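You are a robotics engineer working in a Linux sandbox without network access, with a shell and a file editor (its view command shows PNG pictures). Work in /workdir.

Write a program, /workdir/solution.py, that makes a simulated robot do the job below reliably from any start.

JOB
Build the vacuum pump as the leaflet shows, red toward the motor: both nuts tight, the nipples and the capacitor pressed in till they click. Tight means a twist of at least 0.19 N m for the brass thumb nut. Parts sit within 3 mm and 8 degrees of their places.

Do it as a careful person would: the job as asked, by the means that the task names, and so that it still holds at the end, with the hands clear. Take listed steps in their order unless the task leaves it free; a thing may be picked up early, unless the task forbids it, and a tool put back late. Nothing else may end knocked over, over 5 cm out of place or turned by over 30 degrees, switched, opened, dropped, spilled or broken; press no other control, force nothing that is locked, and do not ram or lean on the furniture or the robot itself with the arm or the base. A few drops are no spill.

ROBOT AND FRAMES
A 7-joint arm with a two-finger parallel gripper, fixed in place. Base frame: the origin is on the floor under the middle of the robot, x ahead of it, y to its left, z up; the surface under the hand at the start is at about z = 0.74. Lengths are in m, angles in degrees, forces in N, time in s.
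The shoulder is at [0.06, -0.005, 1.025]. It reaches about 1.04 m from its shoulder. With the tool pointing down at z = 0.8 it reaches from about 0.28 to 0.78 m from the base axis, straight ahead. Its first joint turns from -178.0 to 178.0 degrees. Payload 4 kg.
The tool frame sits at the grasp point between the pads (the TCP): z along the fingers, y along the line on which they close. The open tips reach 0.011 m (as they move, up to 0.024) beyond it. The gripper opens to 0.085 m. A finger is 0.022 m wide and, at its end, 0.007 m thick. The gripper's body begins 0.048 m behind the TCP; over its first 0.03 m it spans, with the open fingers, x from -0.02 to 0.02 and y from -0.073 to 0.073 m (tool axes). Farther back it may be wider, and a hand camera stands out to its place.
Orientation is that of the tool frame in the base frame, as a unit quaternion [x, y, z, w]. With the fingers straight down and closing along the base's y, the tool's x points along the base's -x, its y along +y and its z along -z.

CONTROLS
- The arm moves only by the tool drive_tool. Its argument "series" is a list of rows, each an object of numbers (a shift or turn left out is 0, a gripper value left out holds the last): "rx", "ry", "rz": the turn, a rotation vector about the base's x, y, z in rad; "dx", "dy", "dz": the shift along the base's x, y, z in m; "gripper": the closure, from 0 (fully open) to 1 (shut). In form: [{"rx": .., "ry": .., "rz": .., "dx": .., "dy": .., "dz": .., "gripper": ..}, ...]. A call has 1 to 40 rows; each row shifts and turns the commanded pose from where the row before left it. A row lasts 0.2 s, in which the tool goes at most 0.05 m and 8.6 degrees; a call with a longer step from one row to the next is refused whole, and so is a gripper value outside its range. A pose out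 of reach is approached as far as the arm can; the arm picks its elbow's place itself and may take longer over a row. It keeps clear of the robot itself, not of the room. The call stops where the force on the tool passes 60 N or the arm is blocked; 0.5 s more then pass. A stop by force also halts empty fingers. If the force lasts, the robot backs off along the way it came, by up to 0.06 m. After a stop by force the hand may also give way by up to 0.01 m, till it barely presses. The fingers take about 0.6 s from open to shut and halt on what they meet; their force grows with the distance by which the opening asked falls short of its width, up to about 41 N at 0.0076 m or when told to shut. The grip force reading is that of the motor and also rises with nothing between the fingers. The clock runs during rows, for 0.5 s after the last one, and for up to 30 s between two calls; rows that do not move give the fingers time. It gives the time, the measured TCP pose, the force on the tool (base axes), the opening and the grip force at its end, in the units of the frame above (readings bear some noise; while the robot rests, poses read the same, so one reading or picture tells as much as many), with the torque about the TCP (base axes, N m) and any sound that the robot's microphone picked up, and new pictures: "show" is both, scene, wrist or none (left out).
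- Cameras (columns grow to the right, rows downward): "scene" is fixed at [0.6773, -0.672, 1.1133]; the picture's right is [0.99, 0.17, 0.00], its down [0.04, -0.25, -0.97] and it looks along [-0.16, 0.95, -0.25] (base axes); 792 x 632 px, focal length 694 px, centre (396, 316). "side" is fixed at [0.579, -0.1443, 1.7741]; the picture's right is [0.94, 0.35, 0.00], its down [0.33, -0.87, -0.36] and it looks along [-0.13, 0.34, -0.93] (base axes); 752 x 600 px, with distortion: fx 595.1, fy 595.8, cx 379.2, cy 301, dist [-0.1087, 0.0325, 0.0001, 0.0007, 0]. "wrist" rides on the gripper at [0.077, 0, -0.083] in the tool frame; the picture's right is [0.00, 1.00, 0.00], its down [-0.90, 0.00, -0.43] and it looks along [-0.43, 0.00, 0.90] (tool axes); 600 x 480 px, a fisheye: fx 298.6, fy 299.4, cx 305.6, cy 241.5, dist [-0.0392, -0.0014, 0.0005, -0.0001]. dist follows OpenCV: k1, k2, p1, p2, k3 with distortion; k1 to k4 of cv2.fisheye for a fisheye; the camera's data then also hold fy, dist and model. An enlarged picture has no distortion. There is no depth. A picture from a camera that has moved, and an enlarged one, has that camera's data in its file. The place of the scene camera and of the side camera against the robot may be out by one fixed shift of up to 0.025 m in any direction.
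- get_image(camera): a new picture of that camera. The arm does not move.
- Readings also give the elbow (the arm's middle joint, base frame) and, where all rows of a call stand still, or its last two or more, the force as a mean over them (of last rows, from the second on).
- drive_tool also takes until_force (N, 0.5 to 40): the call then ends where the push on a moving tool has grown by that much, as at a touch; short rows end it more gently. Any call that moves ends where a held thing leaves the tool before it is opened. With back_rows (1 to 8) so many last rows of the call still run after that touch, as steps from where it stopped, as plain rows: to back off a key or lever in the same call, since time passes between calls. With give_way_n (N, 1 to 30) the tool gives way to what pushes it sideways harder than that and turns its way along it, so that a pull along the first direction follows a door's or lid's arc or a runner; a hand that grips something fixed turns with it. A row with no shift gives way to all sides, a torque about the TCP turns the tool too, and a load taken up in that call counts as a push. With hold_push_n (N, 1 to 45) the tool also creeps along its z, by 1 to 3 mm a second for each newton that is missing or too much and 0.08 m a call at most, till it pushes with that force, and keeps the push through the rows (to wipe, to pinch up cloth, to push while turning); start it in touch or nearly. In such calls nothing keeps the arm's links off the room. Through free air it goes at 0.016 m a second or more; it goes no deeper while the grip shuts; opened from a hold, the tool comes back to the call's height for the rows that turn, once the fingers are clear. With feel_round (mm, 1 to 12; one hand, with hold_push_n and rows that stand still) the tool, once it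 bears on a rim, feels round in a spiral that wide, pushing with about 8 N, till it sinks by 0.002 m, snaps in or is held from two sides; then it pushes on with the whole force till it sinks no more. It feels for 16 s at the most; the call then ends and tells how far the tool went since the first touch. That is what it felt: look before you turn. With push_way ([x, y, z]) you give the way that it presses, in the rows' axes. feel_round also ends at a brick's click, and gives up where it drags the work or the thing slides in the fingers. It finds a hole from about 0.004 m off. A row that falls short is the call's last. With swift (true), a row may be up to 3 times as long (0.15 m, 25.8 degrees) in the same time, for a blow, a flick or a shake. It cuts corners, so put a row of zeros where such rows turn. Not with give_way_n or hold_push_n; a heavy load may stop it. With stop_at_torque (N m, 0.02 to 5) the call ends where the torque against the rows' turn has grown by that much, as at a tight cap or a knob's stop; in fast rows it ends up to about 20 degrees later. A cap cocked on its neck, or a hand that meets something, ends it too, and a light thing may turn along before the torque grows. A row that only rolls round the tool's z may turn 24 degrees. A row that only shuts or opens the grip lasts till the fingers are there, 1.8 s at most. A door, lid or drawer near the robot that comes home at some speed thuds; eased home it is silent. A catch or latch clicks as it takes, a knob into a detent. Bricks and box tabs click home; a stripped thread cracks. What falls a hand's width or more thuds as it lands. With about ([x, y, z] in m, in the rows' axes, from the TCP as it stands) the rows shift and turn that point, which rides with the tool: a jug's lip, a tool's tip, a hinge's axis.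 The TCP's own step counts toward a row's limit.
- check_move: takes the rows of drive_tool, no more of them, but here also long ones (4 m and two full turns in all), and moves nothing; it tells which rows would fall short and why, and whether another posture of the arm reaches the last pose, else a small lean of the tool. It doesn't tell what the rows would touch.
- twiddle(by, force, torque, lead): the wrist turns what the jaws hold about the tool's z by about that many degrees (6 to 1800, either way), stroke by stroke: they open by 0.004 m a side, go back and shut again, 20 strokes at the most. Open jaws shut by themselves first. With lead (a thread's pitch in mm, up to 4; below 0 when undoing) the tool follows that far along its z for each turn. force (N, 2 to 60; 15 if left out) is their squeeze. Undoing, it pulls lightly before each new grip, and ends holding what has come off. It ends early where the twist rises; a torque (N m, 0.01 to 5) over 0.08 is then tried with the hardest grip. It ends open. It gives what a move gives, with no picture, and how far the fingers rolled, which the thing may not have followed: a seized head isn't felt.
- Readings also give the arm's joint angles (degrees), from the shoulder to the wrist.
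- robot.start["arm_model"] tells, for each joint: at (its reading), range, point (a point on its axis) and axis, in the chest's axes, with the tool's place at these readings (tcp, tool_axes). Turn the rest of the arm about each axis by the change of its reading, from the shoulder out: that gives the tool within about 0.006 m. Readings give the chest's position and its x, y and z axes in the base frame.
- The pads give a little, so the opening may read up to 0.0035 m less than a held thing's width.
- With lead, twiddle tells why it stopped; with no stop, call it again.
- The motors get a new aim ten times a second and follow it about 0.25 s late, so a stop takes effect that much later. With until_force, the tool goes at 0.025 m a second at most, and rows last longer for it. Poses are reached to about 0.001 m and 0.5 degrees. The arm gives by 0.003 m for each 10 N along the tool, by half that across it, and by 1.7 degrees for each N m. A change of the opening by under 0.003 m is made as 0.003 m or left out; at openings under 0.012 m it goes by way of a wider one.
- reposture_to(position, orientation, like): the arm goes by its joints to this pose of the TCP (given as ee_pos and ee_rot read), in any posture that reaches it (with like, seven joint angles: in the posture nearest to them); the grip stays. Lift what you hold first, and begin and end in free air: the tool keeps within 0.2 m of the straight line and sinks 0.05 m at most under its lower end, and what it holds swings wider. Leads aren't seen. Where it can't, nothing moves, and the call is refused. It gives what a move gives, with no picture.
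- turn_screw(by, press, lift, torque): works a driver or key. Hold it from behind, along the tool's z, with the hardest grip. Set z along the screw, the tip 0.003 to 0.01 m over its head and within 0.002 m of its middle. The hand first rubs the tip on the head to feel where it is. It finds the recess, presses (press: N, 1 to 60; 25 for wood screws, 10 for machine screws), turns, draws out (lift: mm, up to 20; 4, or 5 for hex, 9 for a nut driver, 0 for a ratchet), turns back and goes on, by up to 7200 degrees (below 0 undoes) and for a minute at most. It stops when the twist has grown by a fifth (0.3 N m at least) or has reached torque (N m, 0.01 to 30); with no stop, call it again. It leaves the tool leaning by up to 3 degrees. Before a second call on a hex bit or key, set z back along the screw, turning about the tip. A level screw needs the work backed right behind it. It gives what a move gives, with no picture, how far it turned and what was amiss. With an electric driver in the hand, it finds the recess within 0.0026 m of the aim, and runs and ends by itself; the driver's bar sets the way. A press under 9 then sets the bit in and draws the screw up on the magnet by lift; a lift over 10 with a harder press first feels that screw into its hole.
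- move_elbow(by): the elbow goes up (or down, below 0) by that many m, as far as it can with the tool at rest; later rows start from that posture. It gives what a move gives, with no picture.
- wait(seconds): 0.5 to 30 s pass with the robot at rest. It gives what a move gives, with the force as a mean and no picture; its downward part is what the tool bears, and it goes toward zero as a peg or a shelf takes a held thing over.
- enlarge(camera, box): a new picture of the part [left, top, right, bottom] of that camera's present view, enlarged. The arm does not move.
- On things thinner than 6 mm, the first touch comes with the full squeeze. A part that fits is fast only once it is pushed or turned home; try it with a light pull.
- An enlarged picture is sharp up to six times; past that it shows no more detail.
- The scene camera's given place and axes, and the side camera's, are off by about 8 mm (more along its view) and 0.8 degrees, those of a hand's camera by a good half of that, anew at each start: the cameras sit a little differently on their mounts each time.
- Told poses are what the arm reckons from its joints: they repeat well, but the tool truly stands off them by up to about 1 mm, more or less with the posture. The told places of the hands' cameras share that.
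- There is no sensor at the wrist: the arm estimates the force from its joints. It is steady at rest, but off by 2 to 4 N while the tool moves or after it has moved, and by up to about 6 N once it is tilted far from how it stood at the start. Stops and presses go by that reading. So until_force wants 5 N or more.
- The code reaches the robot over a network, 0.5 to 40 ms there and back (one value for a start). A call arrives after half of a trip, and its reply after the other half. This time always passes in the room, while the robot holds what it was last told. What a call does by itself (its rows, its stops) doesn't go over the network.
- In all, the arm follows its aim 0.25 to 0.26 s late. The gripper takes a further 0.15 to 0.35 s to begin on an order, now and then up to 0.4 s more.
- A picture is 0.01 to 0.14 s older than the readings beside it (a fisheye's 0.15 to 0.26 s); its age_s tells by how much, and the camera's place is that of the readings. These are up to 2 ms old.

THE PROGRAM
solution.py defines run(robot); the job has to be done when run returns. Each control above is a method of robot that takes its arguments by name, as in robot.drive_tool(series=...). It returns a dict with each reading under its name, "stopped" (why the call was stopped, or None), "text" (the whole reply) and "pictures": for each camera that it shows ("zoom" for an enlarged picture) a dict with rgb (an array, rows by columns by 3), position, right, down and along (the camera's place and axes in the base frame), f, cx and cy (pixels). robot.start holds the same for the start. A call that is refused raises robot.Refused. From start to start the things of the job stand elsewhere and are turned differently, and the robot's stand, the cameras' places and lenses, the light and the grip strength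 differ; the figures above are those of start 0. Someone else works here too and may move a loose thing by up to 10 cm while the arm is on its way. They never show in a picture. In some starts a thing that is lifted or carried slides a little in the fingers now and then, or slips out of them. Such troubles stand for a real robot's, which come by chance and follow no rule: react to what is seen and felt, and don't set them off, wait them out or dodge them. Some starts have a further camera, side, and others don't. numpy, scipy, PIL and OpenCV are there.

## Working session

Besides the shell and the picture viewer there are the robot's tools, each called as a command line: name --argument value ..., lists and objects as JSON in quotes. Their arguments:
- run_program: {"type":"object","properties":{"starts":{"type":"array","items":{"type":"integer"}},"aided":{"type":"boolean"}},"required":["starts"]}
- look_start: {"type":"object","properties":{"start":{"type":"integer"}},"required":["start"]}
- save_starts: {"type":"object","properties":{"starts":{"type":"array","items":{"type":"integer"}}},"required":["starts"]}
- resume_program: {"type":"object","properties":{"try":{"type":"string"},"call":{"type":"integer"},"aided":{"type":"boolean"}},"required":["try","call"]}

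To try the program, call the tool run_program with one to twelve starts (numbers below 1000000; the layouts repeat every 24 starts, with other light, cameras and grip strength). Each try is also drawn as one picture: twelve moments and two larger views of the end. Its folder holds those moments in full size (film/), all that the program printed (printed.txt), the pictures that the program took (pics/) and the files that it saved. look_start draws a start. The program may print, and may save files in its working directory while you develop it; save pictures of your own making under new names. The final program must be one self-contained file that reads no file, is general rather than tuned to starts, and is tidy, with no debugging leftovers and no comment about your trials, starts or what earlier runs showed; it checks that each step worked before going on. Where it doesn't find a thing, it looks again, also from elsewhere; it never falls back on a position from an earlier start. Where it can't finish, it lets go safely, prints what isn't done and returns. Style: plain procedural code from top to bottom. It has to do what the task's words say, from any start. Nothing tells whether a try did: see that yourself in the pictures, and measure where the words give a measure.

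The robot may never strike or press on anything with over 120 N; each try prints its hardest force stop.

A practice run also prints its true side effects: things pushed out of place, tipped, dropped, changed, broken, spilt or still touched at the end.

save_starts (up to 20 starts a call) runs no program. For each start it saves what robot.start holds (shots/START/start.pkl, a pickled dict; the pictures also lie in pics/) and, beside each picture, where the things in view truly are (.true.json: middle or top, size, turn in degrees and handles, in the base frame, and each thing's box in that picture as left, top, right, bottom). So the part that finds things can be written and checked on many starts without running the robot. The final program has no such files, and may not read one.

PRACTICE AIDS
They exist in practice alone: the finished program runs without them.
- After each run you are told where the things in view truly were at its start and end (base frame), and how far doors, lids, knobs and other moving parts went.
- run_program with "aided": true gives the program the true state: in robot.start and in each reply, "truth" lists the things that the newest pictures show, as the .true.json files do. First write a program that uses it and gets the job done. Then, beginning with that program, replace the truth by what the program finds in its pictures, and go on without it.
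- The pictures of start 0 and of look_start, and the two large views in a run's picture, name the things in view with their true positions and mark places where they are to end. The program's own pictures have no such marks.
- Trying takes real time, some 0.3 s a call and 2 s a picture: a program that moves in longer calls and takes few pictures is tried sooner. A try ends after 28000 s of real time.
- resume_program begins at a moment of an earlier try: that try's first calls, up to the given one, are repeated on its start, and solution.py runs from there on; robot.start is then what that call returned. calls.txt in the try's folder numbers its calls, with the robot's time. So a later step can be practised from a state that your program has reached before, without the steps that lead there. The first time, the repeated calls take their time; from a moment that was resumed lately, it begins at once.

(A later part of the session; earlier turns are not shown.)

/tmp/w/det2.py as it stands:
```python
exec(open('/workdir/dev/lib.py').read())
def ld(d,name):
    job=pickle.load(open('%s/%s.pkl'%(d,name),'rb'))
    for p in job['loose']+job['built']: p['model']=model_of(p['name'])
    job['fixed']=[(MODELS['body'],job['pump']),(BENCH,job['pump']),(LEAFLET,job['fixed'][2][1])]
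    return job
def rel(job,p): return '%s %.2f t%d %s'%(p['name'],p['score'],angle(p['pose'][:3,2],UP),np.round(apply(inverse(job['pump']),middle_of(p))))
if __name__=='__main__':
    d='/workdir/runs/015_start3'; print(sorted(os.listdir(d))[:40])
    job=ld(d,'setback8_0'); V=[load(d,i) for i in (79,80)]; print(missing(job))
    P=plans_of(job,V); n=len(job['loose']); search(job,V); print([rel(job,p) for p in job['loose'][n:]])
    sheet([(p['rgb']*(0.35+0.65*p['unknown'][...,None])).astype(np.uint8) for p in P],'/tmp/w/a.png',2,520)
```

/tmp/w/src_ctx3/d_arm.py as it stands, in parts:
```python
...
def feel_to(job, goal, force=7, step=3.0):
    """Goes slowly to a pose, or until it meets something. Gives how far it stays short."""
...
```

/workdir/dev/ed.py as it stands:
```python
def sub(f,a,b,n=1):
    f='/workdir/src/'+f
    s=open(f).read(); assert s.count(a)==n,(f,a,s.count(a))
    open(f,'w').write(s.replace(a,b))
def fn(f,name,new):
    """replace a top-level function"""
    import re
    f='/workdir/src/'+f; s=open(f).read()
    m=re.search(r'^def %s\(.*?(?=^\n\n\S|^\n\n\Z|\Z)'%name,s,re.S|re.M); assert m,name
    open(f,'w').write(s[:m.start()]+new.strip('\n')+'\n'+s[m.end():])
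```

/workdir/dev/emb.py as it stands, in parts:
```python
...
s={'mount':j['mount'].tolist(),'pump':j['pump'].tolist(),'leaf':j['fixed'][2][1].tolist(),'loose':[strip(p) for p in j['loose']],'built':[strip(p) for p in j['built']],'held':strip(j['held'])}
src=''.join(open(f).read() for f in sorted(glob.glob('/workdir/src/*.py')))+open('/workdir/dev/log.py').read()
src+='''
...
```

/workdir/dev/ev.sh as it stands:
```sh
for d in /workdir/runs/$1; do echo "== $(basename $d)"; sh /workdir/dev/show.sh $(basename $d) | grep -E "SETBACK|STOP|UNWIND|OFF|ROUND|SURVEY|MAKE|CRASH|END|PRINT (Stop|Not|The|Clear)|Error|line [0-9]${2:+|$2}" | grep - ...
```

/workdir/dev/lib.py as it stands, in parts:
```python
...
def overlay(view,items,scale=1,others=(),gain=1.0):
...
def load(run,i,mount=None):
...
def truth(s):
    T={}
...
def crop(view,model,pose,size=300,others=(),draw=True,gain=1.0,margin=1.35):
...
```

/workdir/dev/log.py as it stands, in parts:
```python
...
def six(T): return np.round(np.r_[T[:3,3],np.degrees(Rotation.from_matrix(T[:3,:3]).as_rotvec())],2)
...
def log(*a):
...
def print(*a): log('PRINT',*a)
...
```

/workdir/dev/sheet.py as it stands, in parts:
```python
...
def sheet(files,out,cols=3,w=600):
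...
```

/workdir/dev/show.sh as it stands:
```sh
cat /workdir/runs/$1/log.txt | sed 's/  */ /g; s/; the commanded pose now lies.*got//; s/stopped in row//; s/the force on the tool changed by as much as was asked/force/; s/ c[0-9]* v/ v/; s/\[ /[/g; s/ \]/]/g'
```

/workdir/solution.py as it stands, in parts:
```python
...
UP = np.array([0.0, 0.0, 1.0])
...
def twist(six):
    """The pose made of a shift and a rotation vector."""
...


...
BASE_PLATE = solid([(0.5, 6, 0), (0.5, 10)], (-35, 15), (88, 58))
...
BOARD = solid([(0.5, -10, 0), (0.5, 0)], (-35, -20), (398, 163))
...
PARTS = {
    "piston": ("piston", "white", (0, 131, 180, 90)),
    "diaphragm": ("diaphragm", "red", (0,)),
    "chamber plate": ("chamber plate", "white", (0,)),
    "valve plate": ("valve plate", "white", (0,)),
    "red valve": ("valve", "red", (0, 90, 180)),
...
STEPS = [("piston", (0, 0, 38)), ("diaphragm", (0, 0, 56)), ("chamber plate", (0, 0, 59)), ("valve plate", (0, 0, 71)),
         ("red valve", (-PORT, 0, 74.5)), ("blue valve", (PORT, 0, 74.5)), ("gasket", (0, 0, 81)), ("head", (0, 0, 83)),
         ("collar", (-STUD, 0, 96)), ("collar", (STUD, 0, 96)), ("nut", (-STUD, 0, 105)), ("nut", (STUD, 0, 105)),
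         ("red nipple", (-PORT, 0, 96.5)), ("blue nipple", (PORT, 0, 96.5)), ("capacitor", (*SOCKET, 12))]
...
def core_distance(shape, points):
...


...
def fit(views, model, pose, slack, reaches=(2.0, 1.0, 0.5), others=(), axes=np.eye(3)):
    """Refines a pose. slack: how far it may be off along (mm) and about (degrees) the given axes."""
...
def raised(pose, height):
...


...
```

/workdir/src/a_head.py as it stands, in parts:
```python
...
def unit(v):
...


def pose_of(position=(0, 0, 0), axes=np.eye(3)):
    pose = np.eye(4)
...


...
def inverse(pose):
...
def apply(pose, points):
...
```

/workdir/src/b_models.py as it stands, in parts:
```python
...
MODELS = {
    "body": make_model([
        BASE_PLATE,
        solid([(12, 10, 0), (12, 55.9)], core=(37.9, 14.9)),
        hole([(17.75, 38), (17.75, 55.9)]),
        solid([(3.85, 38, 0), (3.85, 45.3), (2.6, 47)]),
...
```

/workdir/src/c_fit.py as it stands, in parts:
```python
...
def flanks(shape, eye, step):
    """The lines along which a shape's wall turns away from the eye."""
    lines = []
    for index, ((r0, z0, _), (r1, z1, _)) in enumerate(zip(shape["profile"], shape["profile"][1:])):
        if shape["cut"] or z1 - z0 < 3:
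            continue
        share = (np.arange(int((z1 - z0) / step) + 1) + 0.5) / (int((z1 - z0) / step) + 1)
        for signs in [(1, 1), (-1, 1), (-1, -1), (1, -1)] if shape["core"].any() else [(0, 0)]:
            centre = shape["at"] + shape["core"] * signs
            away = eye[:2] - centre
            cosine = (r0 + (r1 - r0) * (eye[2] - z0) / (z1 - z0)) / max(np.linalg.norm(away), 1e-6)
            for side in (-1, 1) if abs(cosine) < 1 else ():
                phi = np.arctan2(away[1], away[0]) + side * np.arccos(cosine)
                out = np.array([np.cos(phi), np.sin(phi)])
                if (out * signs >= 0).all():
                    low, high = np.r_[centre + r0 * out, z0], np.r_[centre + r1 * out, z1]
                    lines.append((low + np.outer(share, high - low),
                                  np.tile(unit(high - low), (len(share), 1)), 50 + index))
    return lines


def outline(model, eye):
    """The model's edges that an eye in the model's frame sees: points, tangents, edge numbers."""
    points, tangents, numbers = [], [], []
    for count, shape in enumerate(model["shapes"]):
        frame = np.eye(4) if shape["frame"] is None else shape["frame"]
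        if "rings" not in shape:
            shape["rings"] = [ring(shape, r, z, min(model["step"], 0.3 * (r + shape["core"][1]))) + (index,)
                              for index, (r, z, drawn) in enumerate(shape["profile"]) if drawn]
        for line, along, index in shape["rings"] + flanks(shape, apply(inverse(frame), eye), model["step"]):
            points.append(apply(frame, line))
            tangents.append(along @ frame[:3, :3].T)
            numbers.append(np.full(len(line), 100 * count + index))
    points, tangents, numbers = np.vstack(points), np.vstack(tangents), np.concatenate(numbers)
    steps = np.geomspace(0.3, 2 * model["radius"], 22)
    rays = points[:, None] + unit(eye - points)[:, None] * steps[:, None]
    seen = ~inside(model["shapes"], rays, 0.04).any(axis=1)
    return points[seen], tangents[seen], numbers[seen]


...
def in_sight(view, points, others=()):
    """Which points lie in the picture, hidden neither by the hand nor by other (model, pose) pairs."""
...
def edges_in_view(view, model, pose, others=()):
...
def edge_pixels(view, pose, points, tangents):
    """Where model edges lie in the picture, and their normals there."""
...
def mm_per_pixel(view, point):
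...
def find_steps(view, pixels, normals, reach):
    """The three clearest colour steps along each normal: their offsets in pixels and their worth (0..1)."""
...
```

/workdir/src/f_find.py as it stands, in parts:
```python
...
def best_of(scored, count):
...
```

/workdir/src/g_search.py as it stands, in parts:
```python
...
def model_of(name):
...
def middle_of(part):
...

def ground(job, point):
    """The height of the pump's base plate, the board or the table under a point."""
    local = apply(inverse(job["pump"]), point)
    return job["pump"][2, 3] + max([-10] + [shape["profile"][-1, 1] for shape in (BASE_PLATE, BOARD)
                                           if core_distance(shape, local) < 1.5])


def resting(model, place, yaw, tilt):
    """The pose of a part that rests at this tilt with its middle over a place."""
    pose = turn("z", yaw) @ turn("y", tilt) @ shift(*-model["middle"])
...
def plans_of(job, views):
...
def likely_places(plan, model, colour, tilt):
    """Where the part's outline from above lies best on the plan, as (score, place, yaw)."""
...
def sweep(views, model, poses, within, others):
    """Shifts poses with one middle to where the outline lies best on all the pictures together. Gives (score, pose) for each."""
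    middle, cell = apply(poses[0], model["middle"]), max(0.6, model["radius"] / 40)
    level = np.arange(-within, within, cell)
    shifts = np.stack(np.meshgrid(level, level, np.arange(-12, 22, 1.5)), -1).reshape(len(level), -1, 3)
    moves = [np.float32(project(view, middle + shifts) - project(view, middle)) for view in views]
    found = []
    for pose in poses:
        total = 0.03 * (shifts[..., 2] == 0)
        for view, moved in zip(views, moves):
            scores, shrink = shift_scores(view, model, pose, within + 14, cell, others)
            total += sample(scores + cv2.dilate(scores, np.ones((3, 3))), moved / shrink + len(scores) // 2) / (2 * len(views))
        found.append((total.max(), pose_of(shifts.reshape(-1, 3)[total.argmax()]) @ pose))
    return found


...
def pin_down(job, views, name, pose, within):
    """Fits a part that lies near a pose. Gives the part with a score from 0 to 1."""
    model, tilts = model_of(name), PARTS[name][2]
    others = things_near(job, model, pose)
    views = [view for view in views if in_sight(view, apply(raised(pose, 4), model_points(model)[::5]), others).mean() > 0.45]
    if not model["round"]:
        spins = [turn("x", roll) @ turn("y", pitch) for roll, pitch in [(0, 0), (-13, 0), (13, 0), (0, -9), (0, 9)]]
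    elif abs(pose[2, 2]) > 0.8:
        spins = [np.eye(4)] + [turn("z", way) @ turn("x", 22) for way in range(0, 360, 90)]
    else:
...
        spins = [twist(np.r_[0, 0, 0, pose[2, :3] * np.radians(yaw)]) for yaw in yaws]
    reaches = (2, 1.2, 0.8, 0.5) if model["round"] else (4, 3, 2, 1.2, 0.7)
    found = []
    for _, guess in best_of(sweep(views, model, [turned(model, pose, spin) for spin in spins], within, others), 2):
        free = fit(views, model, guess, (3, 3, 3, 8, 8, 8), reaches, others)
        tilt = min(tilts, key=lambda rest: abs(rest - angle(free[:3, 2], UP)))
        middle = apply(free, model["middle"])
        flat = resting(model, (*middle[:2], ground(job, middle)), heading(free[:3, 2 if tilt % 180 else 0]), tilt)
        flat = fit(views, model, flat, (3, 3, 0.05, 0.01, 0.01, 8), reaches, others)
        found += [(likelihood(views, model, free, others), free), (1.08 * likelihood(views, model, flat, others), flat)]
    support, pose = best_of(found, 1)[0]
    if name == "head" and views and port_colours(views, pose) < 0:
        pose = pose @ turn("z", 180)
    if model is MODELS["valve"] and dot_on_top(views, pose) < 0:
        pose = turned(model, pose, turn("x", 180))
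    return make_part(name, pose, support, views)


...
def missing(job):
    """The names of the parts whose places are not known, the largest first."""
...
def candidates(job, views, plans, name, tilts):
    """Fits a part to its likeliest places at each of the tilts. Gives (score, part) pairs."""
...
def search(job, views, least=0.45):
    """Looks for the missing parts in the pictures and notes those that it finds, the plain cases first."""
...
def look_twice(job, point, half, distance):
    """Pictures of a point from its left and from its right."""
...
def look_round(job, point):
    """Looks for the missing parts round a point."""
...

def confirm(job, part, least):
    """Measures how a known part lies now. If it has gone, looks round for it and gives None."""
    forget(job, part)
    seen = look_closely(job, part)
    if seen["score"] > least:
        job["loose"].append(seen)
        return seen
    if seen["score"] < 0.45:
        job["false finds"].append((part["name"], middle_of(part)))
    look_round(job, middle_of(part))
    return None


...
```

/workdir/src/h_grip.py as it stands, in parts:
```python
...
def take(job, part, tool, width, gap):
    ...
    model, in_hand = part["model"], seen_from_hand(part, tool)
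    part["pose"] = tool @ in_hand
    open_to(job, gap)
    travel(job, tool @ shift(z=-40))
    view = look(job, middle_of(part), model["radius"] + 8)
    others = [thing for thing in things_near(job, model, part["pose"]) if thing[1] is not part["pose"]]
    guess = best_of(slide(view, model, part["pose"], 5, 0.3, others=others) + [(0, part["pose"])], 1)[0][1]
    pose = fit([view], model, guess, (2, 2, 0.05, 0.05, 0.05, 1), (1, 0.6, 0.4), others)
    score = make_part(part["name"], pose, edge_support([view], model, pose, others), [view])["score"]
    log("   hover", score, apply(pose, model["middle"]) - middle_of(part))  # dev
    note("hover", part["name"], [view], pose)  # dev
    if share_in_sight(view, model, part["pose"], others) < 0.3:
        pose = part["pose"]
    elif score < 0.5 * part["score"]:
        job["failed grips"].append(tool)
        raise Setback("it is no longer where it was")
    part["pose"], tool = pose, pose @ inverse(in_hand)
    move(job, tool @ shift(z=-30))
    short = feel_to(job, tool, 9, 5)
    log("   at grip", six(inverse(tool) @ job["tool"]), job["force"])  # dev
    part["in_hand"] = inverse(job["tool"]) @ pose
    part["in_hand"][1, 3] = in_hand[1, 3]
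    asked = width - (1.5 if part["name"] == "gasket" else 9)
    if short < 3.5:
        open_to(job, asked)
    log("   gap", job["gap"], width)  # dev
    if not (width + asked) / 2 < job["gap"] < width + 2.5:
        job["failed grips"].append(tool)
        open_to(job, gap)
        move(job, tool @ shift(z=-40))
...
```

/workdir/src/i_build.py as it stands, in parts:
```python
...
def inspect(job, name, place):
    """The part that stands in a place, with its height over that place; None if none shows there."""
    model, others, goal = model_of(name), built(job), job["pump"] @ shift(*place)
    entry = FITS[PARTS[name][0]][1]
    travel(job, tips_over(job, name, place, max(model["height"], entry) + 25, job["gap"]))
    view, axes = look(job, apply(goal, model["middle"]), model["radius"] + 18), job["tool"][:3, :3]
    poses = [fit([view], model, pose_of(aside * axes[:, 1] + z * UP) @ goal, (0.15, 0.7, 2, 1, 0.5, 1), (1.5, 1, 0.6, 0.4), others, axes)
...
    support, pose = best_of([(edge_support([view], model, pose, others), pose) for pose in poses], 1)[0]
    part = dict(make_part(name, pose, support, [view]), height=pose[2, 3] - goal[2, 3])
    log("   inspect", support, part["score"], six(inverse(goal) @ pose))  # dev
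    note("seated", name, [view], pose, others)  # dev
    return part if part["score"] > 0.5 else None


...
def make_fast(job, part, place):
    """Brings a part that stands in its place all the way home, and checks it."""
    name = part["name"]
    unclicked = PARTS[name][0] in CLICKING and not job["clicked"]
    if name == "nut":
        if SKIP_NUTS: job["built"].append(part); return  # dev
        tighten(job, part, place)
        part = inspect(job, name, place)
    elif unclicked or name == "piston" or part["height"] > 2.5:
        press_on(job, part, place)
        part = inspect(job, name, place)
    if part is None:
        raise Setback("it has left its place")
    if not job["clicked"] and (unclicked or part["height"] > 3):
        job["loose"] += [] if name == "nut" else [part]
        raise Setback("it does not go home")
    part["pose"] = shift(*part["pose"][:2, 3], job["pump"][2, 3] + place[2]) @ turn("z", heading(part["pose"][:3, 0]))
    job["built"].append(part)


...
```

run_program --starts '[3,5,7,8,9,10,11]'

```text
start 3: the program ran to its end; ended at 927 s after 654 calls; force stops 0; side effects: none; picture: runs/021_start3/film.png
truly, at the start (base frame, m): piston middle [0.378, 0.299, 0.759], turned 56.0 degrees; diaphragm middle [0.386, 0.494, 0.763], turned -159.0 degrees; chamber plate middle [0.32, 0.6, 0.756], turned 79.0 degrees; valve plate middle [0.272, 0.427, 0.755], turned 126.0 degrees; red valve middle [0.416, 0.14, 0.757], turned 179.0 degrees; blue valve middle [0.397, 0.215, 0.757], turned 40.0 degrees; pump gasket middle [0.42, 0.409, 0.759], turned -45.0 degrees; pump head middle [0.583, 0.01, 0.76], turned 10.0 degrees; steel collar middle [0.45, 0.001, 0.744], turned -143.0 degrees; steel collar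 middle [0.59, -0.091, 0.754], turned 4.0 degrees; brass thumb nut middle [0.511, 0.09, 0.757], turned -3.0 degrees; brass thumb nut middle [0.651, -0.129, 0.757], turned -62.0 degrees; red hose nipple middle [0.664, -0.072, 0.758], turned 133.0 degrees; blue hose nipple middle [0.715, -0.058, 0.758], turned 122.0 degrees; motor capacitor middle [0.835, 0.058, 0.763], turned -179.0 degrees
truly, at the end (base frame, m): piston middle [0.53, 0.207, 0.797], turned -35.0 degrees; diaphragm middle [0.529, 0.207, 0.813], turned 135.0 degrees; chamber plate middle [0.529, 0.208, 0.815], turned -45.0 degrees; valve plate middle [0.53, 0.207, 0.826], turned -45.0 degrees; red valve middle [0.522, 0.216, 0.832], turned 119.0 degrees; blue valve middle [0.539, 0.198, 0.832], turned -35.0 degrees; pump gasket middle [0.53, 0.207, 0.832], turned 135.0 degrees; pump head middle [0.53, 0.207, 0.844], turned -45.0 degrees; steel collar middle [0.503, 0.234, 0.851], turned 177.0 degrees; steel collar middle [0.558, 0.18, 0.851], turned -39.0 degrees; brass thumb nut middle [0.502, 0.235, 0.868], turned -64.0 degrees; brass thumb nut middle [0.557, 0.179, 0.868], turned -92.0 degrees; red hose nipple middle [0.521, 0.216, 0.863], turned -109.0 degrees; blue hose nipple middle [0.539, 0.198, 0.863], turned 177.0 degrees; motor capacitor middle [0.507, 0.303, 0.784], turned -100.0 degrees; pump body middle [0.516, 0.242, 0.809], turned -45.0 degrees
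truly, parts that move: door lever turns from 0 (shut) to 40 (open) degrees: -0 at the start, -0 to -0 on the way, -0 at the end

start 5: the program ran to its end; ended at 858 s after 632 calls; force stops 0; side effects: none; picture: runs/021_start5/film.png
truly, at the start (base frame, m): piston middle [0.516, 0.18, 0.759], turned 125.0 degrees; diaphragm middle [0.442, 0.506, 0.767], turned 121.0 degrees; chamber plate middle [0.247, 0.513, 0.756], turned -101.0 degrees; valve plate middle [0.27, 0.365, 0.755], turned 41.0 degrees; red valve middle [0.413, 0.339, 0.757], turned -69.0 degrees; blue valve middle [0.488, 0.221, 0.757], turned -30.0 degrees; pump gasket middle [0.491, 0.48, 0.759], turned -45.0 degrees; pump head middle [0.77, 0.207, 0.76], turned -45.0 degrees; steel collar middle [0.889, 0.221, 0.744], turned -96.0 degrees; steel collar middle [0.75, 0.122, 0.754], turned -31.0 degrees; brass thumb nut middle [0.38, 0.29, 0.757], turned -112.0 degrees; brass thumb nut middle [0.723, 0.08, 0.757], turned 60.0 degrees; red hose nipple middle [0.723, -0.064, 0.758], turned 99.0 degrees; blue hose nipple middle [0.849, 0.061, 0.758], turned 75.0 degrees; motor capacitor middle [0.878, 0.141, 0.763], turned 138.0 degrees; pump body middle [0.586, 0.313, 0.809], turned -45.0 degrees
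truly, at the end (base frame, m): piston middle [0.601, 0.278, 0.797], turned 63.0 degrees; diaphragm middle [0.601, 0.279, 0.813], turned -45.0 degrees; chamber plate middle [0.601, 0.279, 0.815], turned 135.0 degrees; valve plate middle [0.601, 0.278, 0.826], turned -45.0 degrees; red valve middle [0.593, 0.287, 0.832], turned -156.0 degrees; blue valve middle [0.61, 0.269, 0.832], turned -103.0 degrees; pump gasket middle [0.601, 0.278, 0.832], turned 135.0 degrees; pump head middle [0.601, 0.278, 0.844], turned -45.0 degrees; steel collar middle [0.629, 0.251, 0.851], turned -144.0 degrees; steel collar middle [0.573, 0.306, 0.851], turned -90.0 degrees; brass thumb nut middle [0.628, 0.25, 0.868], turned 158.0 degrees; brass thumb nut middle [0.573, 0.306, 0.868], turned 15.0 degrees; red hose nipple middle [0.592, 0.287, 0.863], turned -106.0 degrees; blue hose nipple middle [0.61, 0.269, 0.863], turned -112.0 degrees; motor capacitor middle [0.578, 0.374, 0.784], turned -38.0 degrees; pump body middle [0.586, 0.313, 0.809], turned -45.0 degrees

start 7: the program ran to its end; ended at 1127 s after 760 calls; force stops 0; side effects: none; picture: runs/021_start7/film.png
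truly, at the start (base frame, m): piston middle [0.278, 0.351, 0.759], turned 30.0 degrees; diaphragm middle [0.195, 0.596, 0.761], turned 0.0 degrees; chamber plate middle [0.248, 0.215, 0.754], turned -40.0 degrees; valve plate middle [0.096, 0.424, 0.755], turned 52.0 degrees; red valve middle [0.344, 0.256, 0.757], turned -63.0 degrees; blue valve middle [0.245, 0.317, 0.757], turned 137.0 degrees; pump gasket middle [0.349, 0.479, 0.759], turned -45.0 degrees; pump head middle [0.755, 0.148, 0.76], turned 76.0 degrees; steel collar middle [0.303, 0.147, 0.744], turned -69.0 degrees; steel collar middle [0.619, 0.132, 0.754], turned 47.0 degrees; brass thumb nut middle [0.443, 0.155, 0.757], turned 121.0 degrees; brass thumb nut middle [0.537, 0.098, 0.757], turned 120.0 degrees; red hose nipple middle [0.681, 0.06, 0.758], turned 61.0 degrees; blue hose nipple middle [0.547, 0.025, 0.758], turned 114.0 degrees; motor capacitor middle [0.619, 0.011, 0.762], turned 28.0 degrees; pump body middle [0.445, 0.313, 0.809], turned -45.0 degrees
truly, at the end (base frame, m): piston middle [0.459, 0.278, 0.797], turned -75.0 degrees; diaphragm middle [0.46, 0.278, 0.813], turned -45.0 degrees; chamber plate middle [0.246, 0.213, 0.753], turned -43.0 degrees; valve plate middle [0.539, 0.184, 0.755], turned -60.0 degrees; red valve middle [0.344, 0.256, 0.757], turned -63.0 degrees; blue valve middle [0.245, 0.317, 0.757], turned 137.0 degrees; pump gasket middle [0.35, 0.479, 0.759], turned -45.0 degrees; pump head middle [0.755, 0.148, 0.76], turned 76.0 degrees; steel collar middle [0.303, 0.147, 0.744], turned -69.0 degrees; steel collar middle [0.619, 0.132, 0.754], turned 47.0 degrees; brass thumb nut middle [0.444, 0.155, 0.757], turned 121.0 degrees; brass thumb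 nut middle [0.537, 0.098, 0.757], turned 120.0 degrees; red hose nipple middle [0.681, 0.06, 0.758], turned 148.0 degrees; blue hose nipple middle [0.546, 0.024, 0.758], turned -159.0 degrees; motor capacitor middle [0.619, 0.012, 0.763], turned 112.0 degrees; pump body middle [0.445, 0.313, 0.809], turned -45.0 degrees

start 8: the program ran to its end; ended at 934 s after 677 calls; force stops 0; side effects: none; picture: runs/021_start8/film.png
truly, at the start (base frame, m): piston middle [0.557, 0.321, 0.759], turned 115.0 degrees; diaphragm middle [0.724, 0.438, 0.756], turned -12.0 degrees; chamber plate middle [0.47, 0.545, 0.756], turned -19.0 degrees; valve plate middle [0.395, 0.417, 0.755], turned 87.0 degrees; red valve middle [0.455, 0.3, 0.757], turned 138.0 degrees; blue valve middle [0.462, 0.126, 0.757], turned -75.0 degrees; pump gasket middle [0.636, 0.342, 0.759], turned -90.0 degrees; pump head middle [0.653, -0.057, 0.76], turned 88.0 degrees; steel collar middle [0.726, 0.155, 0.748], turned -89.0 degrees; steel collar middle [0.483, -0.111, 0.754], turned 14.0 degrees; brass thumb nut middle [0.424, -0.029, 0.757], turned 85.0 degrees; brass thumb nut middle [0.538, -0.154, 0.757], turned 5.0 degrees; red hose nipple middle [0.683, -0.155, 0.758], turned -164.0 degrees; blue hose nipple middle [0.416, -0.148, 0.758], turned 45.0 degrees; motor capacitor middle [0.476, -0.18, 0.762], turned 18.0 degrees; pump body middle [0.586, 0.157, 0.809], turned -90.0 degrees
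truly, at the end (base frame, m): piston middle [0.571, 0.122, 0.797], turned 175.0 degrees; diaphragm middle [0.571, 0.122, 0.813], turned 90.0 degrees; chamber plate middle [0.571, 0.122, 0.815], turned 90.0 degrees; valve plate middle [0.571, 0.123, 0.826], turned 90.0 degrees; red valve middle [0.571, 0.135, 0.832], turned -163.0 degrees; blue valve middle [0.571, 0.11, 0.832], turned 0.0 degrees; pump gasket middle [0.572, 0.123, 0.832], turned -90.0 degrees; pump head middle [0.571, 0.123, 0.844], turned -90.0 degrees; steel collar middle [0.572, 0.161, 0.851], turned -112.0 degrees; steel collar middle [0.571, 0.084, 0.851], turned 111.0 degrees; brass thumb nut middle [0.571, 0.161, 0.868], turned 173.0 degrees; brass thumb nut middle [0.571, 0.083, 0.868], turned 113.0 degrees; red hose nipple middle [0.571, 0.135, 0.863], turned -40.0 degrees; blue hose nipple middle [0.571, 0.11, 0.863], turned -161.0 degrees; motor capacitor middle [0.623, 0.206, 0.785], turned -125.0 degrees; pump body middle [0.586, 0.157, 0.809], turned -90.0 degrees

start 9: the program ran to its end; ended at 898 s after 637 calls; force stops 0; side effects: none; picture: runs/021_start9/film.png
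truly, at the start (base frame, m): piston middle [0.438, 0.377, 0.759], turned -45.0 degrees; diaphragm middle [0.428, 0.527, 0.766], turned 173.0 degrees; chamber plate middle [0.452, 0.19, 0.756], turned -120.0 degrees; valve plate middle [0.267, 0.395, 0.755], turned 39.0 degrees; red valve middle [0.495, 0.279, 0.757], turned -34.0 degrees; blue valve middle [0.439, 0.295, 0.757], turned 28.0 degrees; pump gasket middle [0.491, 0.479, 0.759], turned -45.0 degrees; pump head middle [0.718, -0.062, 0.76], turned -151.0 degrees; steel collar middle [0.609, 0.158, 0.754], turned -156.0 degrees; steel collar middle [0.606, 0.026, 0.754], turned -29.0 degrees; brass thumb nut middle [0.36, 0.295, 0.757], turned -10.0 degrees; brass thumb nut middle [0.703, 0.038, 0.757], turned -33.0 degrees; red hose nipple middle [0.807, 0.004, 0.758], turned 98.0 degrees; blue hose nipple middle [0.781, 0.111, 0.758], turned 85.0 degrees; motor capacitor middle [0.851, 0.076, 0.762], turned 16.0 degrees; pump body middle [0.586, 0.313, 0.809], turned -45.0 degrees
truly, at the end (base frame, m): piston middle [0.601, 0.278, 0.797], turned -135.0 degrees; diaphragm middle [0.601, 0.278, 0.813], turned 135.0 degrees; chamber plate middle [0.601, 0.278, 0.815], turned 135.0 degrees; valve plate middle [0.601, 0.277, 0.826], turned -45.0 degrees; red valve middle [0.592, 0.286, 0.832], turned -124.0 degrees; blue valve middle [0.61, 0.268, 0.832], turned -61.0 degrees; pump gasket middle [0.601, 0.278, 0.832], turned 135.0 degrees; pump head middle [0.601, 0.279, 0.844], turned -45.0 degrees; steel collar middle [0.573, 0.306, 0.851], turned 146.0 degrees; steel collar middle [0.629, 0.25, 0.851], turned -73.0 degrees; brass thumb nut middle [0.628, 0.251, 0.868], turned -100.0 degrees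; brass thumb nut middle [0.573, 0.306, 0.868], turned -81.0 degrees; red hose nipple middle [0.592, 0.287, 0.863], turned 170.0 degrees; blue hose nipple middle [0.61, 0.27, 0.863], turned 170.0 degrees; motor capacitor middle [0.578, 0.374, 0.784], turned -103.0 degrees; pump body middle [0.586, 0.313, 0.809], turned -45.0 degrees

start 10: the program ran to its end; ended at 857 s after 640 calls; force stops 0; side effects: none; picture: runs/021_start10/film.png
truly, at the start (base frame, m): piston middle [0.44, 0.273, 0.759], turned -136.0 degrees; diaphragm middle [0.387, 0.413, 0.757], turned -140.0 degrees; chamber plate middle [0.294, 0.447, 0.756], turned 41.0 degrees; valve plate middle [0.422, 0.124, 0.755], turned -31.0 degrees; red valve middle [0.469, 0.247, 0.757], turned -123.0 degrees; blue valve middle [0.475, 0.163, 0.757], turned 67.0 degrees; pump gasket middle [0.491, 0.409, 0.759], turned -45.0 degrees; pump head middle [0.77, 0.136, 0.76], turned -45.0 degrees; steel collar middle [0.484, 0.077, 0.754], turned 41.0 degrees; steel collar middle [0.701, -0.056, 0.754], turned 6.0 degrees; brass thumb nut middle [0.655, 0.078, 0.757], turned 24.0 degrees; brass thumb nut middle [0.917, 0.063, 0.757], turned 61.0 degrees; red hose nipple middle [0.743, 0.08, 0.758], turned -17.0 degrees; blue hose nipple middle [0.873, 0.005, 0.758], turned 119.0 degrees; motor capacitor middle [0.757, -0.023, 0.762], turned -46.0 degrees; pump body middle [0.586, 0.243, 0.809], turned -45.0 degrees
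truly, at the end (base frame, m): piston middle [0.601, 0.207, 0.797], turned 136.0 degrees; diaphragm middle [0.601, 0.207, 0.813], turned 135.0 degrees; chamber plate middle [0.601, 0.207, 0.815], turned -45.0 degrees; valve plate middle [0.601, 0.207, 0.826], turned -45.0 degrees; red valve middle [0.593, 0.215, 0.832], turned 162.0 degrees; blue valve middle [0.61, 0.198, 0.832], turned -8.0 degrees; pump gasket middle [0.601, 0.207, 0.832], turned -45.0 degrees; pump head middle [0.601, 0.207, 0.844], turned -45.0 degrees; steel collar middle [0.573, 0.235, 0.851], turned -21.0 degrees; steel collar middle [0.628, 0.18, 0.851], turned -36.0 degrees; brass thumb nut middle [0.573, 0.235, 0.868], turned -37.0 degrees; brass thumb nut middle [0.628, 0.18, 0.868], turned 61.0 degrees; red hose nipple middle [0.592, 0.216, 0.863], turned -123.0 degrees; blue hose nipple middle [0.61, 0.199, 0.863], turned 169.0 degrees; motor capacitor middle [0.578, 0.304, 0.784], turned -66.0 degrees; pump body middle [0.586, 0.243, 0.809], turned -45.0 degrees

start 11: the program ran to its end; ended at 826 s after 604 calls; force stops 0; side effects: none; picture: runs/021_start11/film.png
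truly, at the start (base frame, m): piston middle [0.327, 0.38, 0.759], turned 36.0 degrees; diaphragm middle [0.172, 0.305, 0.757], turned -53.0 degrees; chamber plate middle [0.088, 0.457, 0.756], turned -164.0 degrees; valve plate middle [0.324, 0.612, 0.755], turned 35.0 degrees; red valve middle [0.371, 0.241, 0.757], turned -127.0 degrees; blue valve middle [0.264, 0.307, 0.757], turned 52.0 degrees; pump gasket middle [0.349, 0.479, 0.759], turned -45.0 degrees; pump head middle [0.746, 0.1, 0.76], turned 29.0 degrees; steel collar middle [0.385, 0.131, 0.754], turned 95.0 degrees; steel collar middle [0.673, 0.025, 0.754], turned 126.0 degrees; brass thumb nut middle [0.337, 0.198, 0.757], turned 162.0 degrees; brass thumb nut middle [0.596, 0.146, 0.757], turned 44.0 degrees; red hose nipple middle [0.523, 0.013, 0.758], turned 132.0 degrees; blue hose nipple middle [0.494, 0.031, 0.758], turned 19.0 degrees; motor capacitor middle [0.568, 0.004, 0.762], turned 31.0 degrees; pump body middle [0.445, 0.313, 0.809], turned -45.0 degrees
truly, at the end (base frame, m): piston middle [0.459, 0.278, 0.797], turned -69.0 degrees; diaphragm middle [0.459, 0.278, 0.813], turned 135.0 degrees; chamber plate middle [0.459, 0.279, 0.815], turned 135.0 degrees; valve plate middle [0.46, 0.278, 0.826], turned -45.0 degrees; red valve middle [0.451, 0.286, 0.832], turned 157.0 degrees; blue valve middle [0.469, 0.269, 0.832], turned -53.0 degrees; pump gasket middle [0.459, 0.278, 0.832], turned 135.0 degrees; pump head middle [0.459, 0.278, 0.844], turned -45.0 degrees; steel collar middle [0.432, 0.306, 0.851], turned 34.0 degrees; steel collar middle [0.486, 0.251, 0.851], turned 80.0 degrees; brass thumb nut middle [0.487, 0.25, 0.868], turned 88.0 degrees; brass thumb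 nut middle [0.431, 0.306, 0.868], turned -12.0 degrees; red hose nipple middle [0.451, 0.287, 0.863], turned -130.0 degrees; blue hose nipple middle [0.468, 0.269, 0.863], turned -86.0 degrees; motor capacitor middle [0.436, 0.374, 0.784], turned 11.0 degrees; pump body middle [0.445, 0.313, 0.809], turned -45.0 degrees
```

```bash
cd /workdir; W=120 sh dev/ev.sh '021_start[3589]' ;W=120 sh dev/ev.sh '021_start1?'; sh dev/show.sh 021_start7 | sed -n '/STEP 2/,$p' | grep -v PRINT | head -40 | cut -c1-130; sh dev/show.sh 021_start7 | grep -m1 SURVEY
```

```text
== 021_start3
[85 v24] SURVEY []
[263 v46] STOP  6: the held thing left the tool; the commanded pose is now the measured one | None [-0.1 0.4 0.7]
[263 v46] SETBACK valve plate it slipped out of the fingers
[272 v48] ROUND []
[473 v81] STOP  5: the held thing left the tool; the commanded pose is now the measured one | None [-1.5 -1.3 -1.1]
[473 v81] SETBACK collar it slipped out of the fingers
[484 v83] ROUND []
[927 v146] PRINT The pump is built.
[927 v146] END real 1303
== 021_start5
[78 v24] SURVEY []
[858 v141] PRINT The pump is built.
[858 v141] END real 1334
== 021_start8
[84 v24] SURVEY []
[457 v82] SETBACK collar the fingers did not get round it
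[611 v107] SETBACK nut it is no longer where it was
[624 v111] ROUND []
[934 v152] PRINT The pump is built.
[934 v152] END real 1368
== 021_start9
[79 v24] SURVEY []
[898 v141] PRINT The pump is built.
[898 v141] END real 1351
== 021_start10
[84 v24] SURVEY []
[856 v143] PRINT The pump is built.
[856 v143] END real 1340
== 021_start11
[80 v24] SURVEY []
[826 v136] PRINT The pump is built.
[826 v136] END real 1232
[200 v37] STEP 2 chamber plate
[210 v39] close chamber plate 0.69 0
[224 v41] closer chamber plate 0.72 0
[224 v41] take chamber plate [-360. -152. 4.] tilt 0 slant 0 (54, 66)
[233 v42] hover 0.74 [-0.02 -0.13 -0.03]
[236 v42] at grip [0.26 0.12 0.07 0.03 -0.09 -0.08] [-1. -0.2 1.5]
[237 v42] gap 53.6 54
[246 v43] held 0.66 [0.04 -0.09 -0. 0.02 0.05 -0.14]
[246 v43] held 0.6 [0.1 -0.04 -0.32 0.29 0.44 -0.03]
[246 v43] held 0.6 [0.1 -0.05 -0.3 0.28 0.42 -0.03]
[246 v44] pump 0.48 [0.25 0.04 0.18 0.01 -0.04 -0.1]
[248 v44] settle [0.7 -0.77 -0.01 0.19 0.02 0.17]
[249 v44] settle [-0.57 0.5 0.39 0.19 0.02 0.17]
[251 v44] settle [0.06 -0.14 -0.01 0.19 0.02 0.17]
[253 v44] down [0.19 0.49 40.51] [-0.6 -2.2 3.]
[254 v44] down [0.23 0.21 39.51] [-0.7 -0.8 0.6]
[258 v45] held 0.5 [-0.17 0.22 -0.01 0.01 -0.04 -0.3]
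[258 v45] held 0.59 [0.04 0.18 -0.94 0.35 -0.21 -0.05]
[258 v45] held 0.59 [0.04 0.18 -0.94 0.34 -0.21 -0.05]
[258 v46] pump 0.47 [0.24 0.01 0.21 0.01 -0.04 -0.07]
[260 v46] settle [0.32 -0.3 -0.63 0.19 -0.42 0.11]
[264 v46] down [-0.06 0.22 9.42] [-1.9 -1. 1.1]
[266 v46] down [-0.2 0.08 9.42] [-1.3 -0.9 1.2]
[270 v47] held 0.66 [0.08 -0.42 -0.01 0. -0.06 0.03]
[270 v47] held 0.61 [0.2 -0.42 -0.31 0.11 0.12 0.05]
[270 v47] held 0.61 [0.21 -0.48 0.1 0.13 -0.49 -0.06]
[270 v48] pump 0.51 [0.24 0.12 0.27 0. -0.04 -0.07]
[272 v48] settle [0.46 -0.33 0.33 0.02 -0.03 0.03]
[273 v48] settle [0.31 -0.04 0.53 0.02 -0.03 0.03]
[274 v48] down [0.2 0.48 56.57] [-1.7 0.1 3.8]
[276 v48] down [0.27 0.69 56.57] [-0.7 -0.2 1.7]
[279 v49] held 0.67 [0.16 -0.03 0. 0.01 0.01 -0.08]
[279 v49] held 0.6 [0.08 -0. -0.2 0.09 0.42 -0.02]
[279 v49] held 0.6 [0.08 -0. -0.19 0.08 0.41 -0.02]
[279 v50] pump 0.47 [0.29 0.12 0.2 0.01 -0.04 -0.11]
[281 v50] settle [0.4 -0.86 0.47 0.02 -0.02 -0.08]
[282 v50] settle [-0.45 0.28 0.46 0.02 -0.02 -0.08]
[283 v50] settle [-0.1 0.21 0.36 0.02 -0.02 -0.08]
[288 v50] down [0.4 0.02 8.84] [-2.4 -1.1 4.8]
[289 v50] down [0.47 -0.06 8.83] [-1.7 -0.5 4.9]
[81 v24] SURVEY ['valve plate'] [0.92, 0.75, 0.96, 0.95, 0.8, 1.01, 0.97, 0.61, 0.92, 0.92, 0.9, 0.84, 0.57, 0.57]
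```

```bash
cd /workdir && sh dev/show.sh 021_start8 | sed -n '/STEP 8/,/STEP 9/p' | cut -c1-130 | head -16; cat > /tmp/w/t.py <<'E'
__name__='x'; exec(open('/tmp/w/det2.py').read())
d='/workdir/runs/021_start7'; job=ld(d,'job0'); V=[load(d,i) for i in range(13,25)]; name='chamber plate'; m=model_of(name)
c,t=[(c,t) for nm,c,t in truth(7) if nm==name][0]; print(apply(inverse(job['pump']),c),t['tilt'])
pose=pose_of(c-m['middle']); ims=[crop(v,m,pose,300,margin=1.3,draw=False) for v in V if in_sight(v,c[None])[0]][:3]
P=plans_of(job,V)
print([(round(s,2),np.round(apply(inverse(job['pump']),pl))[:2]) for s,pl,y in best_of([g for p in P for g in likely_places(p,m,'white',0)],12)])
print([rel(job,p) for _,p in candidates(job,V,P,name,(0,))])
print(rel(job,pin_down(job,V,name,resting(m,(*c[:2],ground(job,c)),-40,0),12)))
v=load(d,44); ims.append(overlay(v,[(MODELS['body'],job['pump'])]))
d='/workdir/runs/021_start8'
for tag,name,ids,pose,o in pickle.load(open(d+'/notes.pkl','rb')):
    if name=='collar' and 79<ids[0]<86: ims+=[crop(load(d,i),MODELS['collar'],pose,300,margin=1.8) for i in ids][-1:]
sheet(ims,'/tmp/w/a.png',4,300)
E
python3 /tmp/w/t.py
```

```text
[434 v79] STEP 8 collar
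[442 v81] close collar 0.83 90
[442 v81] take collar [-32. 155. -2.] tilt 90 slant 25 (17, 29)
[452 v82] hover 0.79 [0.04 0.04 0.01]
[455 v82] at grip [0.93 -0.1 -4.93 -0.09 -0.19 -0.01] [-1.8 1. 2.4]
[455 v82] gap 29.1 17
[457 v82] SETBACK collar the fingers did not get round it
[457 v82] PRINT collar: the fingers did not get round it
[462 v84] close collar 0.72 90
[462 v84] take collar [-32. 155. -2.] tilt 90 slant 15 (17, 29)
[472 v85] hover 0.88 [0.12 -0.11 0.02]
[475 v85] at grip [0.32 -0.06 -0.61 -0.15 -0.3 0.03] [-1.5 1.5 1.5]
[476 v85] gap 15.7 17
[483 v86] held 0.95 [0.08 0.15 -0. -0. 0.04 0.13]
[483 v86] held 0.89 [0.35 0.14 -0.34 -0.01 -0.04 0.12]
[487 v86] put down [101.62 70.35 32.95 -27.18 0.43 177.79] [0.9 -0.4 0.6]
[-104.47077074 -193.121443      3.7224095 ] 15
[(0.57, array([-106., -192.])), (0.52, array([-359., -152.])), (0.5, array([-360., -152.])), (0.41, array([-414.,   34.])), (0.38, array([-180.,  -77.])), (0.38, array([-181.,  -76.])), (0.35, array([-181.,  -75.])), (0.32, array([-409.,   33.])), (0.32, array([-105., -193.])), (0.31, array([-218.,   55.])), (0.3, array([326., 100.])), (0.3, array([329.,  97.]))]
['chamber plate 0.74 t14 [-105. -194.    3.]', 'chamber plate 0.75 t0 [-359. -153.    4.]', 'chamber plate 0.16 t6 [-409.   38.    0.]', 'chamber plate 0.28 t12 [-179.  -76.   -2.]']
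chamber plate 0.74 t14 [-105. -194.    3.]
```

View /tmp/w/a.png

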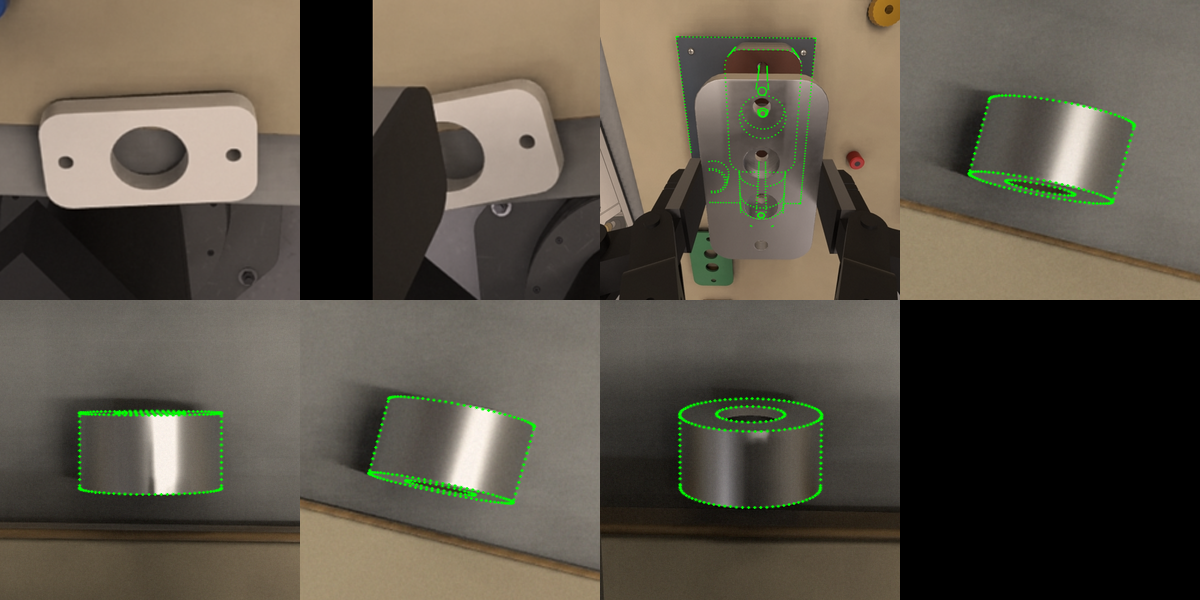

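```bash
cd /workdir && python3 - <<'E'
exec(open('/workdir/dev/ed.py').read())
fn('c_fit.py','edge_support','''
def edge_support(views, model, pose, others=(), first_shape=0):
    """The share of the model's visible edges, from one of its shapes on, that the pictures show."""
    hits = [np.zeros(5)]
    for view in views:
        points, tangents, numbers = edges_in_view(view, model, pose, others)
        if len(points) > 5:
            near = max(1.3, model["play"] / mm_per_pixel(view, pose[:3, 3]))
            places, worth = find_steps(view, *edge_pixels(view, pose, points, tangents), min(near, 20) + 3)
            hits.append((worth * (np.abs(places) < near)).max(axis=1)[numbers >= first_shape])
    return np.concatenate(hits).mean()
''')
sub('c_fit.py','''np.tile(unit(high - low), (len(share), 1)), 50 + index))''','''np.tile(unit(high - low), (len(share), 1))))''')
sub('c_fit.py','''                    lines.append((low + np.outer(share, high - low),
                                  np.tile(''','''                    lines.append((low + np.outer(share, high - low), np.tile(''')
sub('c_fit.py','for index, ((r0, z0, _), (r1, z1, _)) in enumerate(zip(shape["profile"], shape["profile"][1:])):','for (r0, z0, _), (r1, z1, _) in zip(shape["profile"], shape["profile"][1:]):')
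sub('c_fit.py',''' + (index,)
                              for index, (r, z, drawn) in enumerate(shape["profile"]) if drawn]''','''
                              for r, z, drawn in shape["profile"] if drawn]''')
sub('c_fit.py','for line, along, index in','for line, along in')
sub('c_fit.py','100 * count + index','count')
sub('c_fit.py','points, tangents, edge numbers','points, tangents, and the numbers of their shapes')
sub('g_search.py','''    support, pose = best_of(found, 1)[0]
    if name == "head"''','''    support, pose = best_of(found, 1)[0]
    if not model["round"]:
        # All plates have the same rim and stud holes; only their further shapes tell them apart.
        support *= min(1, edge_support(views, model, pose, others, first_shape=3) / 0.6)
    if name == "head"''')
sub('h_grip.py','''    short = feel_to(job, tool, 9, 5)
''','''    short = feel_to(job, tool, 9, 5)
    if short > 2:
        short = feel_to(job, tool, 9)
''')
E
cat > /tmp/w/det.py <<'E'
__name__='x'; exec(open('/tmp/w/det2.py').read())
import re
for r in sys.argv[1:]:
    d='/workdir/runs/'+r; s=int(r.split('start')[1]); job=ld(d,'job0'); L=open(d+'/log.txt').read()
    a=int(re.search(r'v(\d+)\] STEP 0',L).group(1)); b=int(re.search(r'v(\d+)\] +SURVEY',L).group(1))
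    V=[load(d,k) for k in range(a+1,b+1)]
    t=time.time(); search(job,V); T=truth(s); o=[]
    for f in job['loose']:
        e=min(((np.linalg.norm(middle_of(f)-c),nm,tt['tilt']) for nm,c,tt in T))
        o.append('%s %.2f'%(f['name'][:6],f['score'])+('/%.2f'%edge_support(f['views'],f['model'],f['pose'],(),3) if not f['model']['round'] else '')+(' WRONG '+rel(job,f) if e[1]!=f['name'] or e[0]>4 else ''))
    print(r,round(time.time()-t),missing(job),' '.join(o))
E
(python3 /tmp/w/det.py 021_start7 021_start3 021_start9 & python3 /tmp/w/det.py 021_start10 021_start11 020_start1; wait)
```

```text
021_start10 28 [] diaphr 0.95/0.88 chambe 1.01/0.82 valve  0.89/0.92 gasket 0.96/0.96 head 0.95/0.83 capaci 0.85 piston 1.03 nut 0.89 nut 0.95 red va 0.92 blue v 0.95 collar 0.96 collar 0.94 red ni 0.57 blue n 0.51
021_start11 21 [] diaphr 1.01/0.87 chambe 0.97/0.84 valve  0.89/0.76 gasket 0.94/0.96 head 0.93/0.85 capaci 0.68 piston 0.98 nut 0.88 nut 0.84 red va 0.93 blue v 0.94 collar 0.93 collar 0.96 red ni 0.59 blue n 0.55
020_start1 19 [] diaphr 0.94/0.93 chambe 0.97/0.88 valve  0.93/0.94 gasket 0.96/0.95 head 1.00/0.86 capaci 0.83 piston 0.97 blue n 0.60 nut 0.91 nut 0.86 red va 0.93 blue v 0.97 collar 0.91 collar 0.81 red ni 0.50
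021_start7 23 [] diaphr 0.92/0.83 chambe 0.74/0.88 valve  0.94/0.93 gasket 0.96/0.96 head 0.95/0.83 capaci 0.80 piston 1.01 nut 0.97 nut 0.61 red va 0.92 blue v 0.92 collar 0.90 collar 0.84 red ni 0.57 blue n 0.57
021_start3 25 [] diaphr 0.85/0.78 chambe 0.98/0.93 valve  0.96/0.92 gasket 0.97/0.95 head 0.94/0.74 capaci 0.75 piston 1.00 nut 0.88 nut 0.96 red va 0.93 blue v 0.90 collar 0.94 collar 0.93 red ni 0.57 blue n 0.54
021_start9 26 [] diaphr 0.83/0.79 chambe 0.93/0.78 valve  0.95/0.82 gasket 0.91/0.94 head 0.94/0.74 capaci 0.82 piston 0.88 nut 0.92 nut 0.87 red va 0.95 blue v 0.88 collar 1.00 collar 0.91 red ni 0.57 blue n 0.53
```

```bash
cd /workdir && python3 - <<'E'
exec(open('/workdir/dev/ed.py').read())
fn('g_search.py','ground','''
def ground(job, point):
    """The height of the highest flat thing under a point: the table, the board, or a plate of the pump."""
    local = apply(inverse(job["pump"]), point)
    levels = [(shape, 0) for shape in (BASE_PLATE, BOARD, MODELS["body"]["shapes"][1])]
    levels += [(model_of(name)["shapes"][0], place[2]) for name, place in STEPS[:len(job["built"])] if not model_of(name)["round"]]
    tops = [foot + shape["profile"][-1, 1] for shape, foot in levels if core_distance(shape, local) < shape["profile"][-1, 0] + 1]
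    return job["pump"][2, 3] + max([-10] + [top for top in tops if top < max(local[2], 11)])
''')
sub('g_search.py','''        yaws = range(0, 360, 14) if model["height"] < 40 else (0, -8, 8, 180, 172, 188)
        spins = [twist(np.r_[0, 0, 0, pose[2, :3] * np.radians(yaw)]) for yaw in yaws]
''','''        spins = [twist(np.r_[0, 0, 0, pose[2, :3] * np.radians(yaw)]) for yaw in range(0, 360, 12)]
''')
sub('g_search.py','''def confirm(''','''def look_on_pump(job, name):
    """Looks for a part that has fallen onto the pump."""
    model, top = model_of(name), raised(job["pump"], ground(job, apply(job["pump"], 200 * UP)) - job["pump"][2, 3])
    views = look_twice(job, top[:3, 3], model["radius"] + 60, 250)
    if model["round"]:
        guesses = product(product((-34, 0, 34), (-12, 12), [0]), [0], PARTS[name][2], [17])
    else:
        guesses = product([(0, 0, 12), (0, 0, 42)], range(0, 180, 10), [0], [40])
    part = max((pin_down(job, views, name, resting(model, apply(top, place), yaw, tilt), within)
                for place, yaw, tilt, within in guesses), key=lambda found: found["score"])
    log(" ONPUMP", part["score"], six(inverse(job["pump"]) @ part["pose"]))  # dev
    if part["score"] > 0.6:
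        job["loose"].append(part)


def confirm(''')
sub('i_build.py','''    if part is None:
        look_round(job, below)
    return part
''','''    if part is None:
        look_round(job, below)
        if name in missing(job) and np.linalg.norm((below - job["pump"][:3, 3])[:2]) < 150:
            look_on_pump(job, name)
    return part
''')
sub('i_build.py','''    poses = [fit([view], model, pose_of(aside * axes[:, 1] + z * UP) @ goal, (0.15, 0.7, 2, 1, 0.5, 1), (1.5, 1, 0.6, 0.4), others, axes)
             for z, aside in product(np.arange(-2, min(entry, 15), 2), (0, -1, 1))]
    support, pose = best_of([(edge_support([view], model, pose, others), pose) for pose in poses], 1)[0]
''','''    found = []
    for z, aside in product(np.arange(-2, entry, 2), (0, -1, 1)):
        if z < 15 or best_of(found, 1)[0][0] < 0.7:
            pose = pose_of(aside * axes[:, 1] + z * UP) @ goal
            pose = fit([view], model, pose, (0.15, 0.7, 2, 1, 0.5, 1), (1.5, 1, 0.6, 0.4), others, axes)
            found.append((edge_support([view], model, pose, others), pose))
    support, pose = best_of(found, 1)[0]
''')
s=open('/workdir/dev/log.py').read()
s+='''
STRESS=0; _call=call; _DROPPED=set(); _RNG=[None]
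def call(job,control,**a):
    h=job['held']
    if STRESS and control=='drive_tool' and h is not None and len(a)==1 and len(a['series'])>6 and len(job['built']) not in _DROPPED:
        _RNG[0]=_RNG[0] or np.random.default_rng(int(abs(job['mount'][0,3])*1e6)+int(STRESS*1000))
        if _RNG[0].random()<STRESS:
            _DROPPED.add(len(job['built'])); rows=a['series']; k=int(_RNG[0].integers(0,len(rows)-1))
            _call(job,control,series=rows[:k]+[dict(rows[k],gripper=1-(h['width']+6)/85)]+rows[k+1:k+3])
            r=dict(_call(job,control,series=[{'gripper':min(1,1-(h['width']-9)/85)}])); r['stopped']='dropped'
            log(' STOP DROP',h['name'],k,len(rows),np.round(apply(inverse(job['pump']),job['tool'][:3,3]))); return r
    return _call(job,control,**a)
'''
open('/workdir/dev/log.py','w').write(s)
E
sed -i 's/|MAKE|/|MAKE|ONPUMP|/' dev/ev.sh; sh dev/mk.sh skip; echo 'STRESS=0.4; LIMIT=1800' >> solution.py
```

```text
(no output)
```

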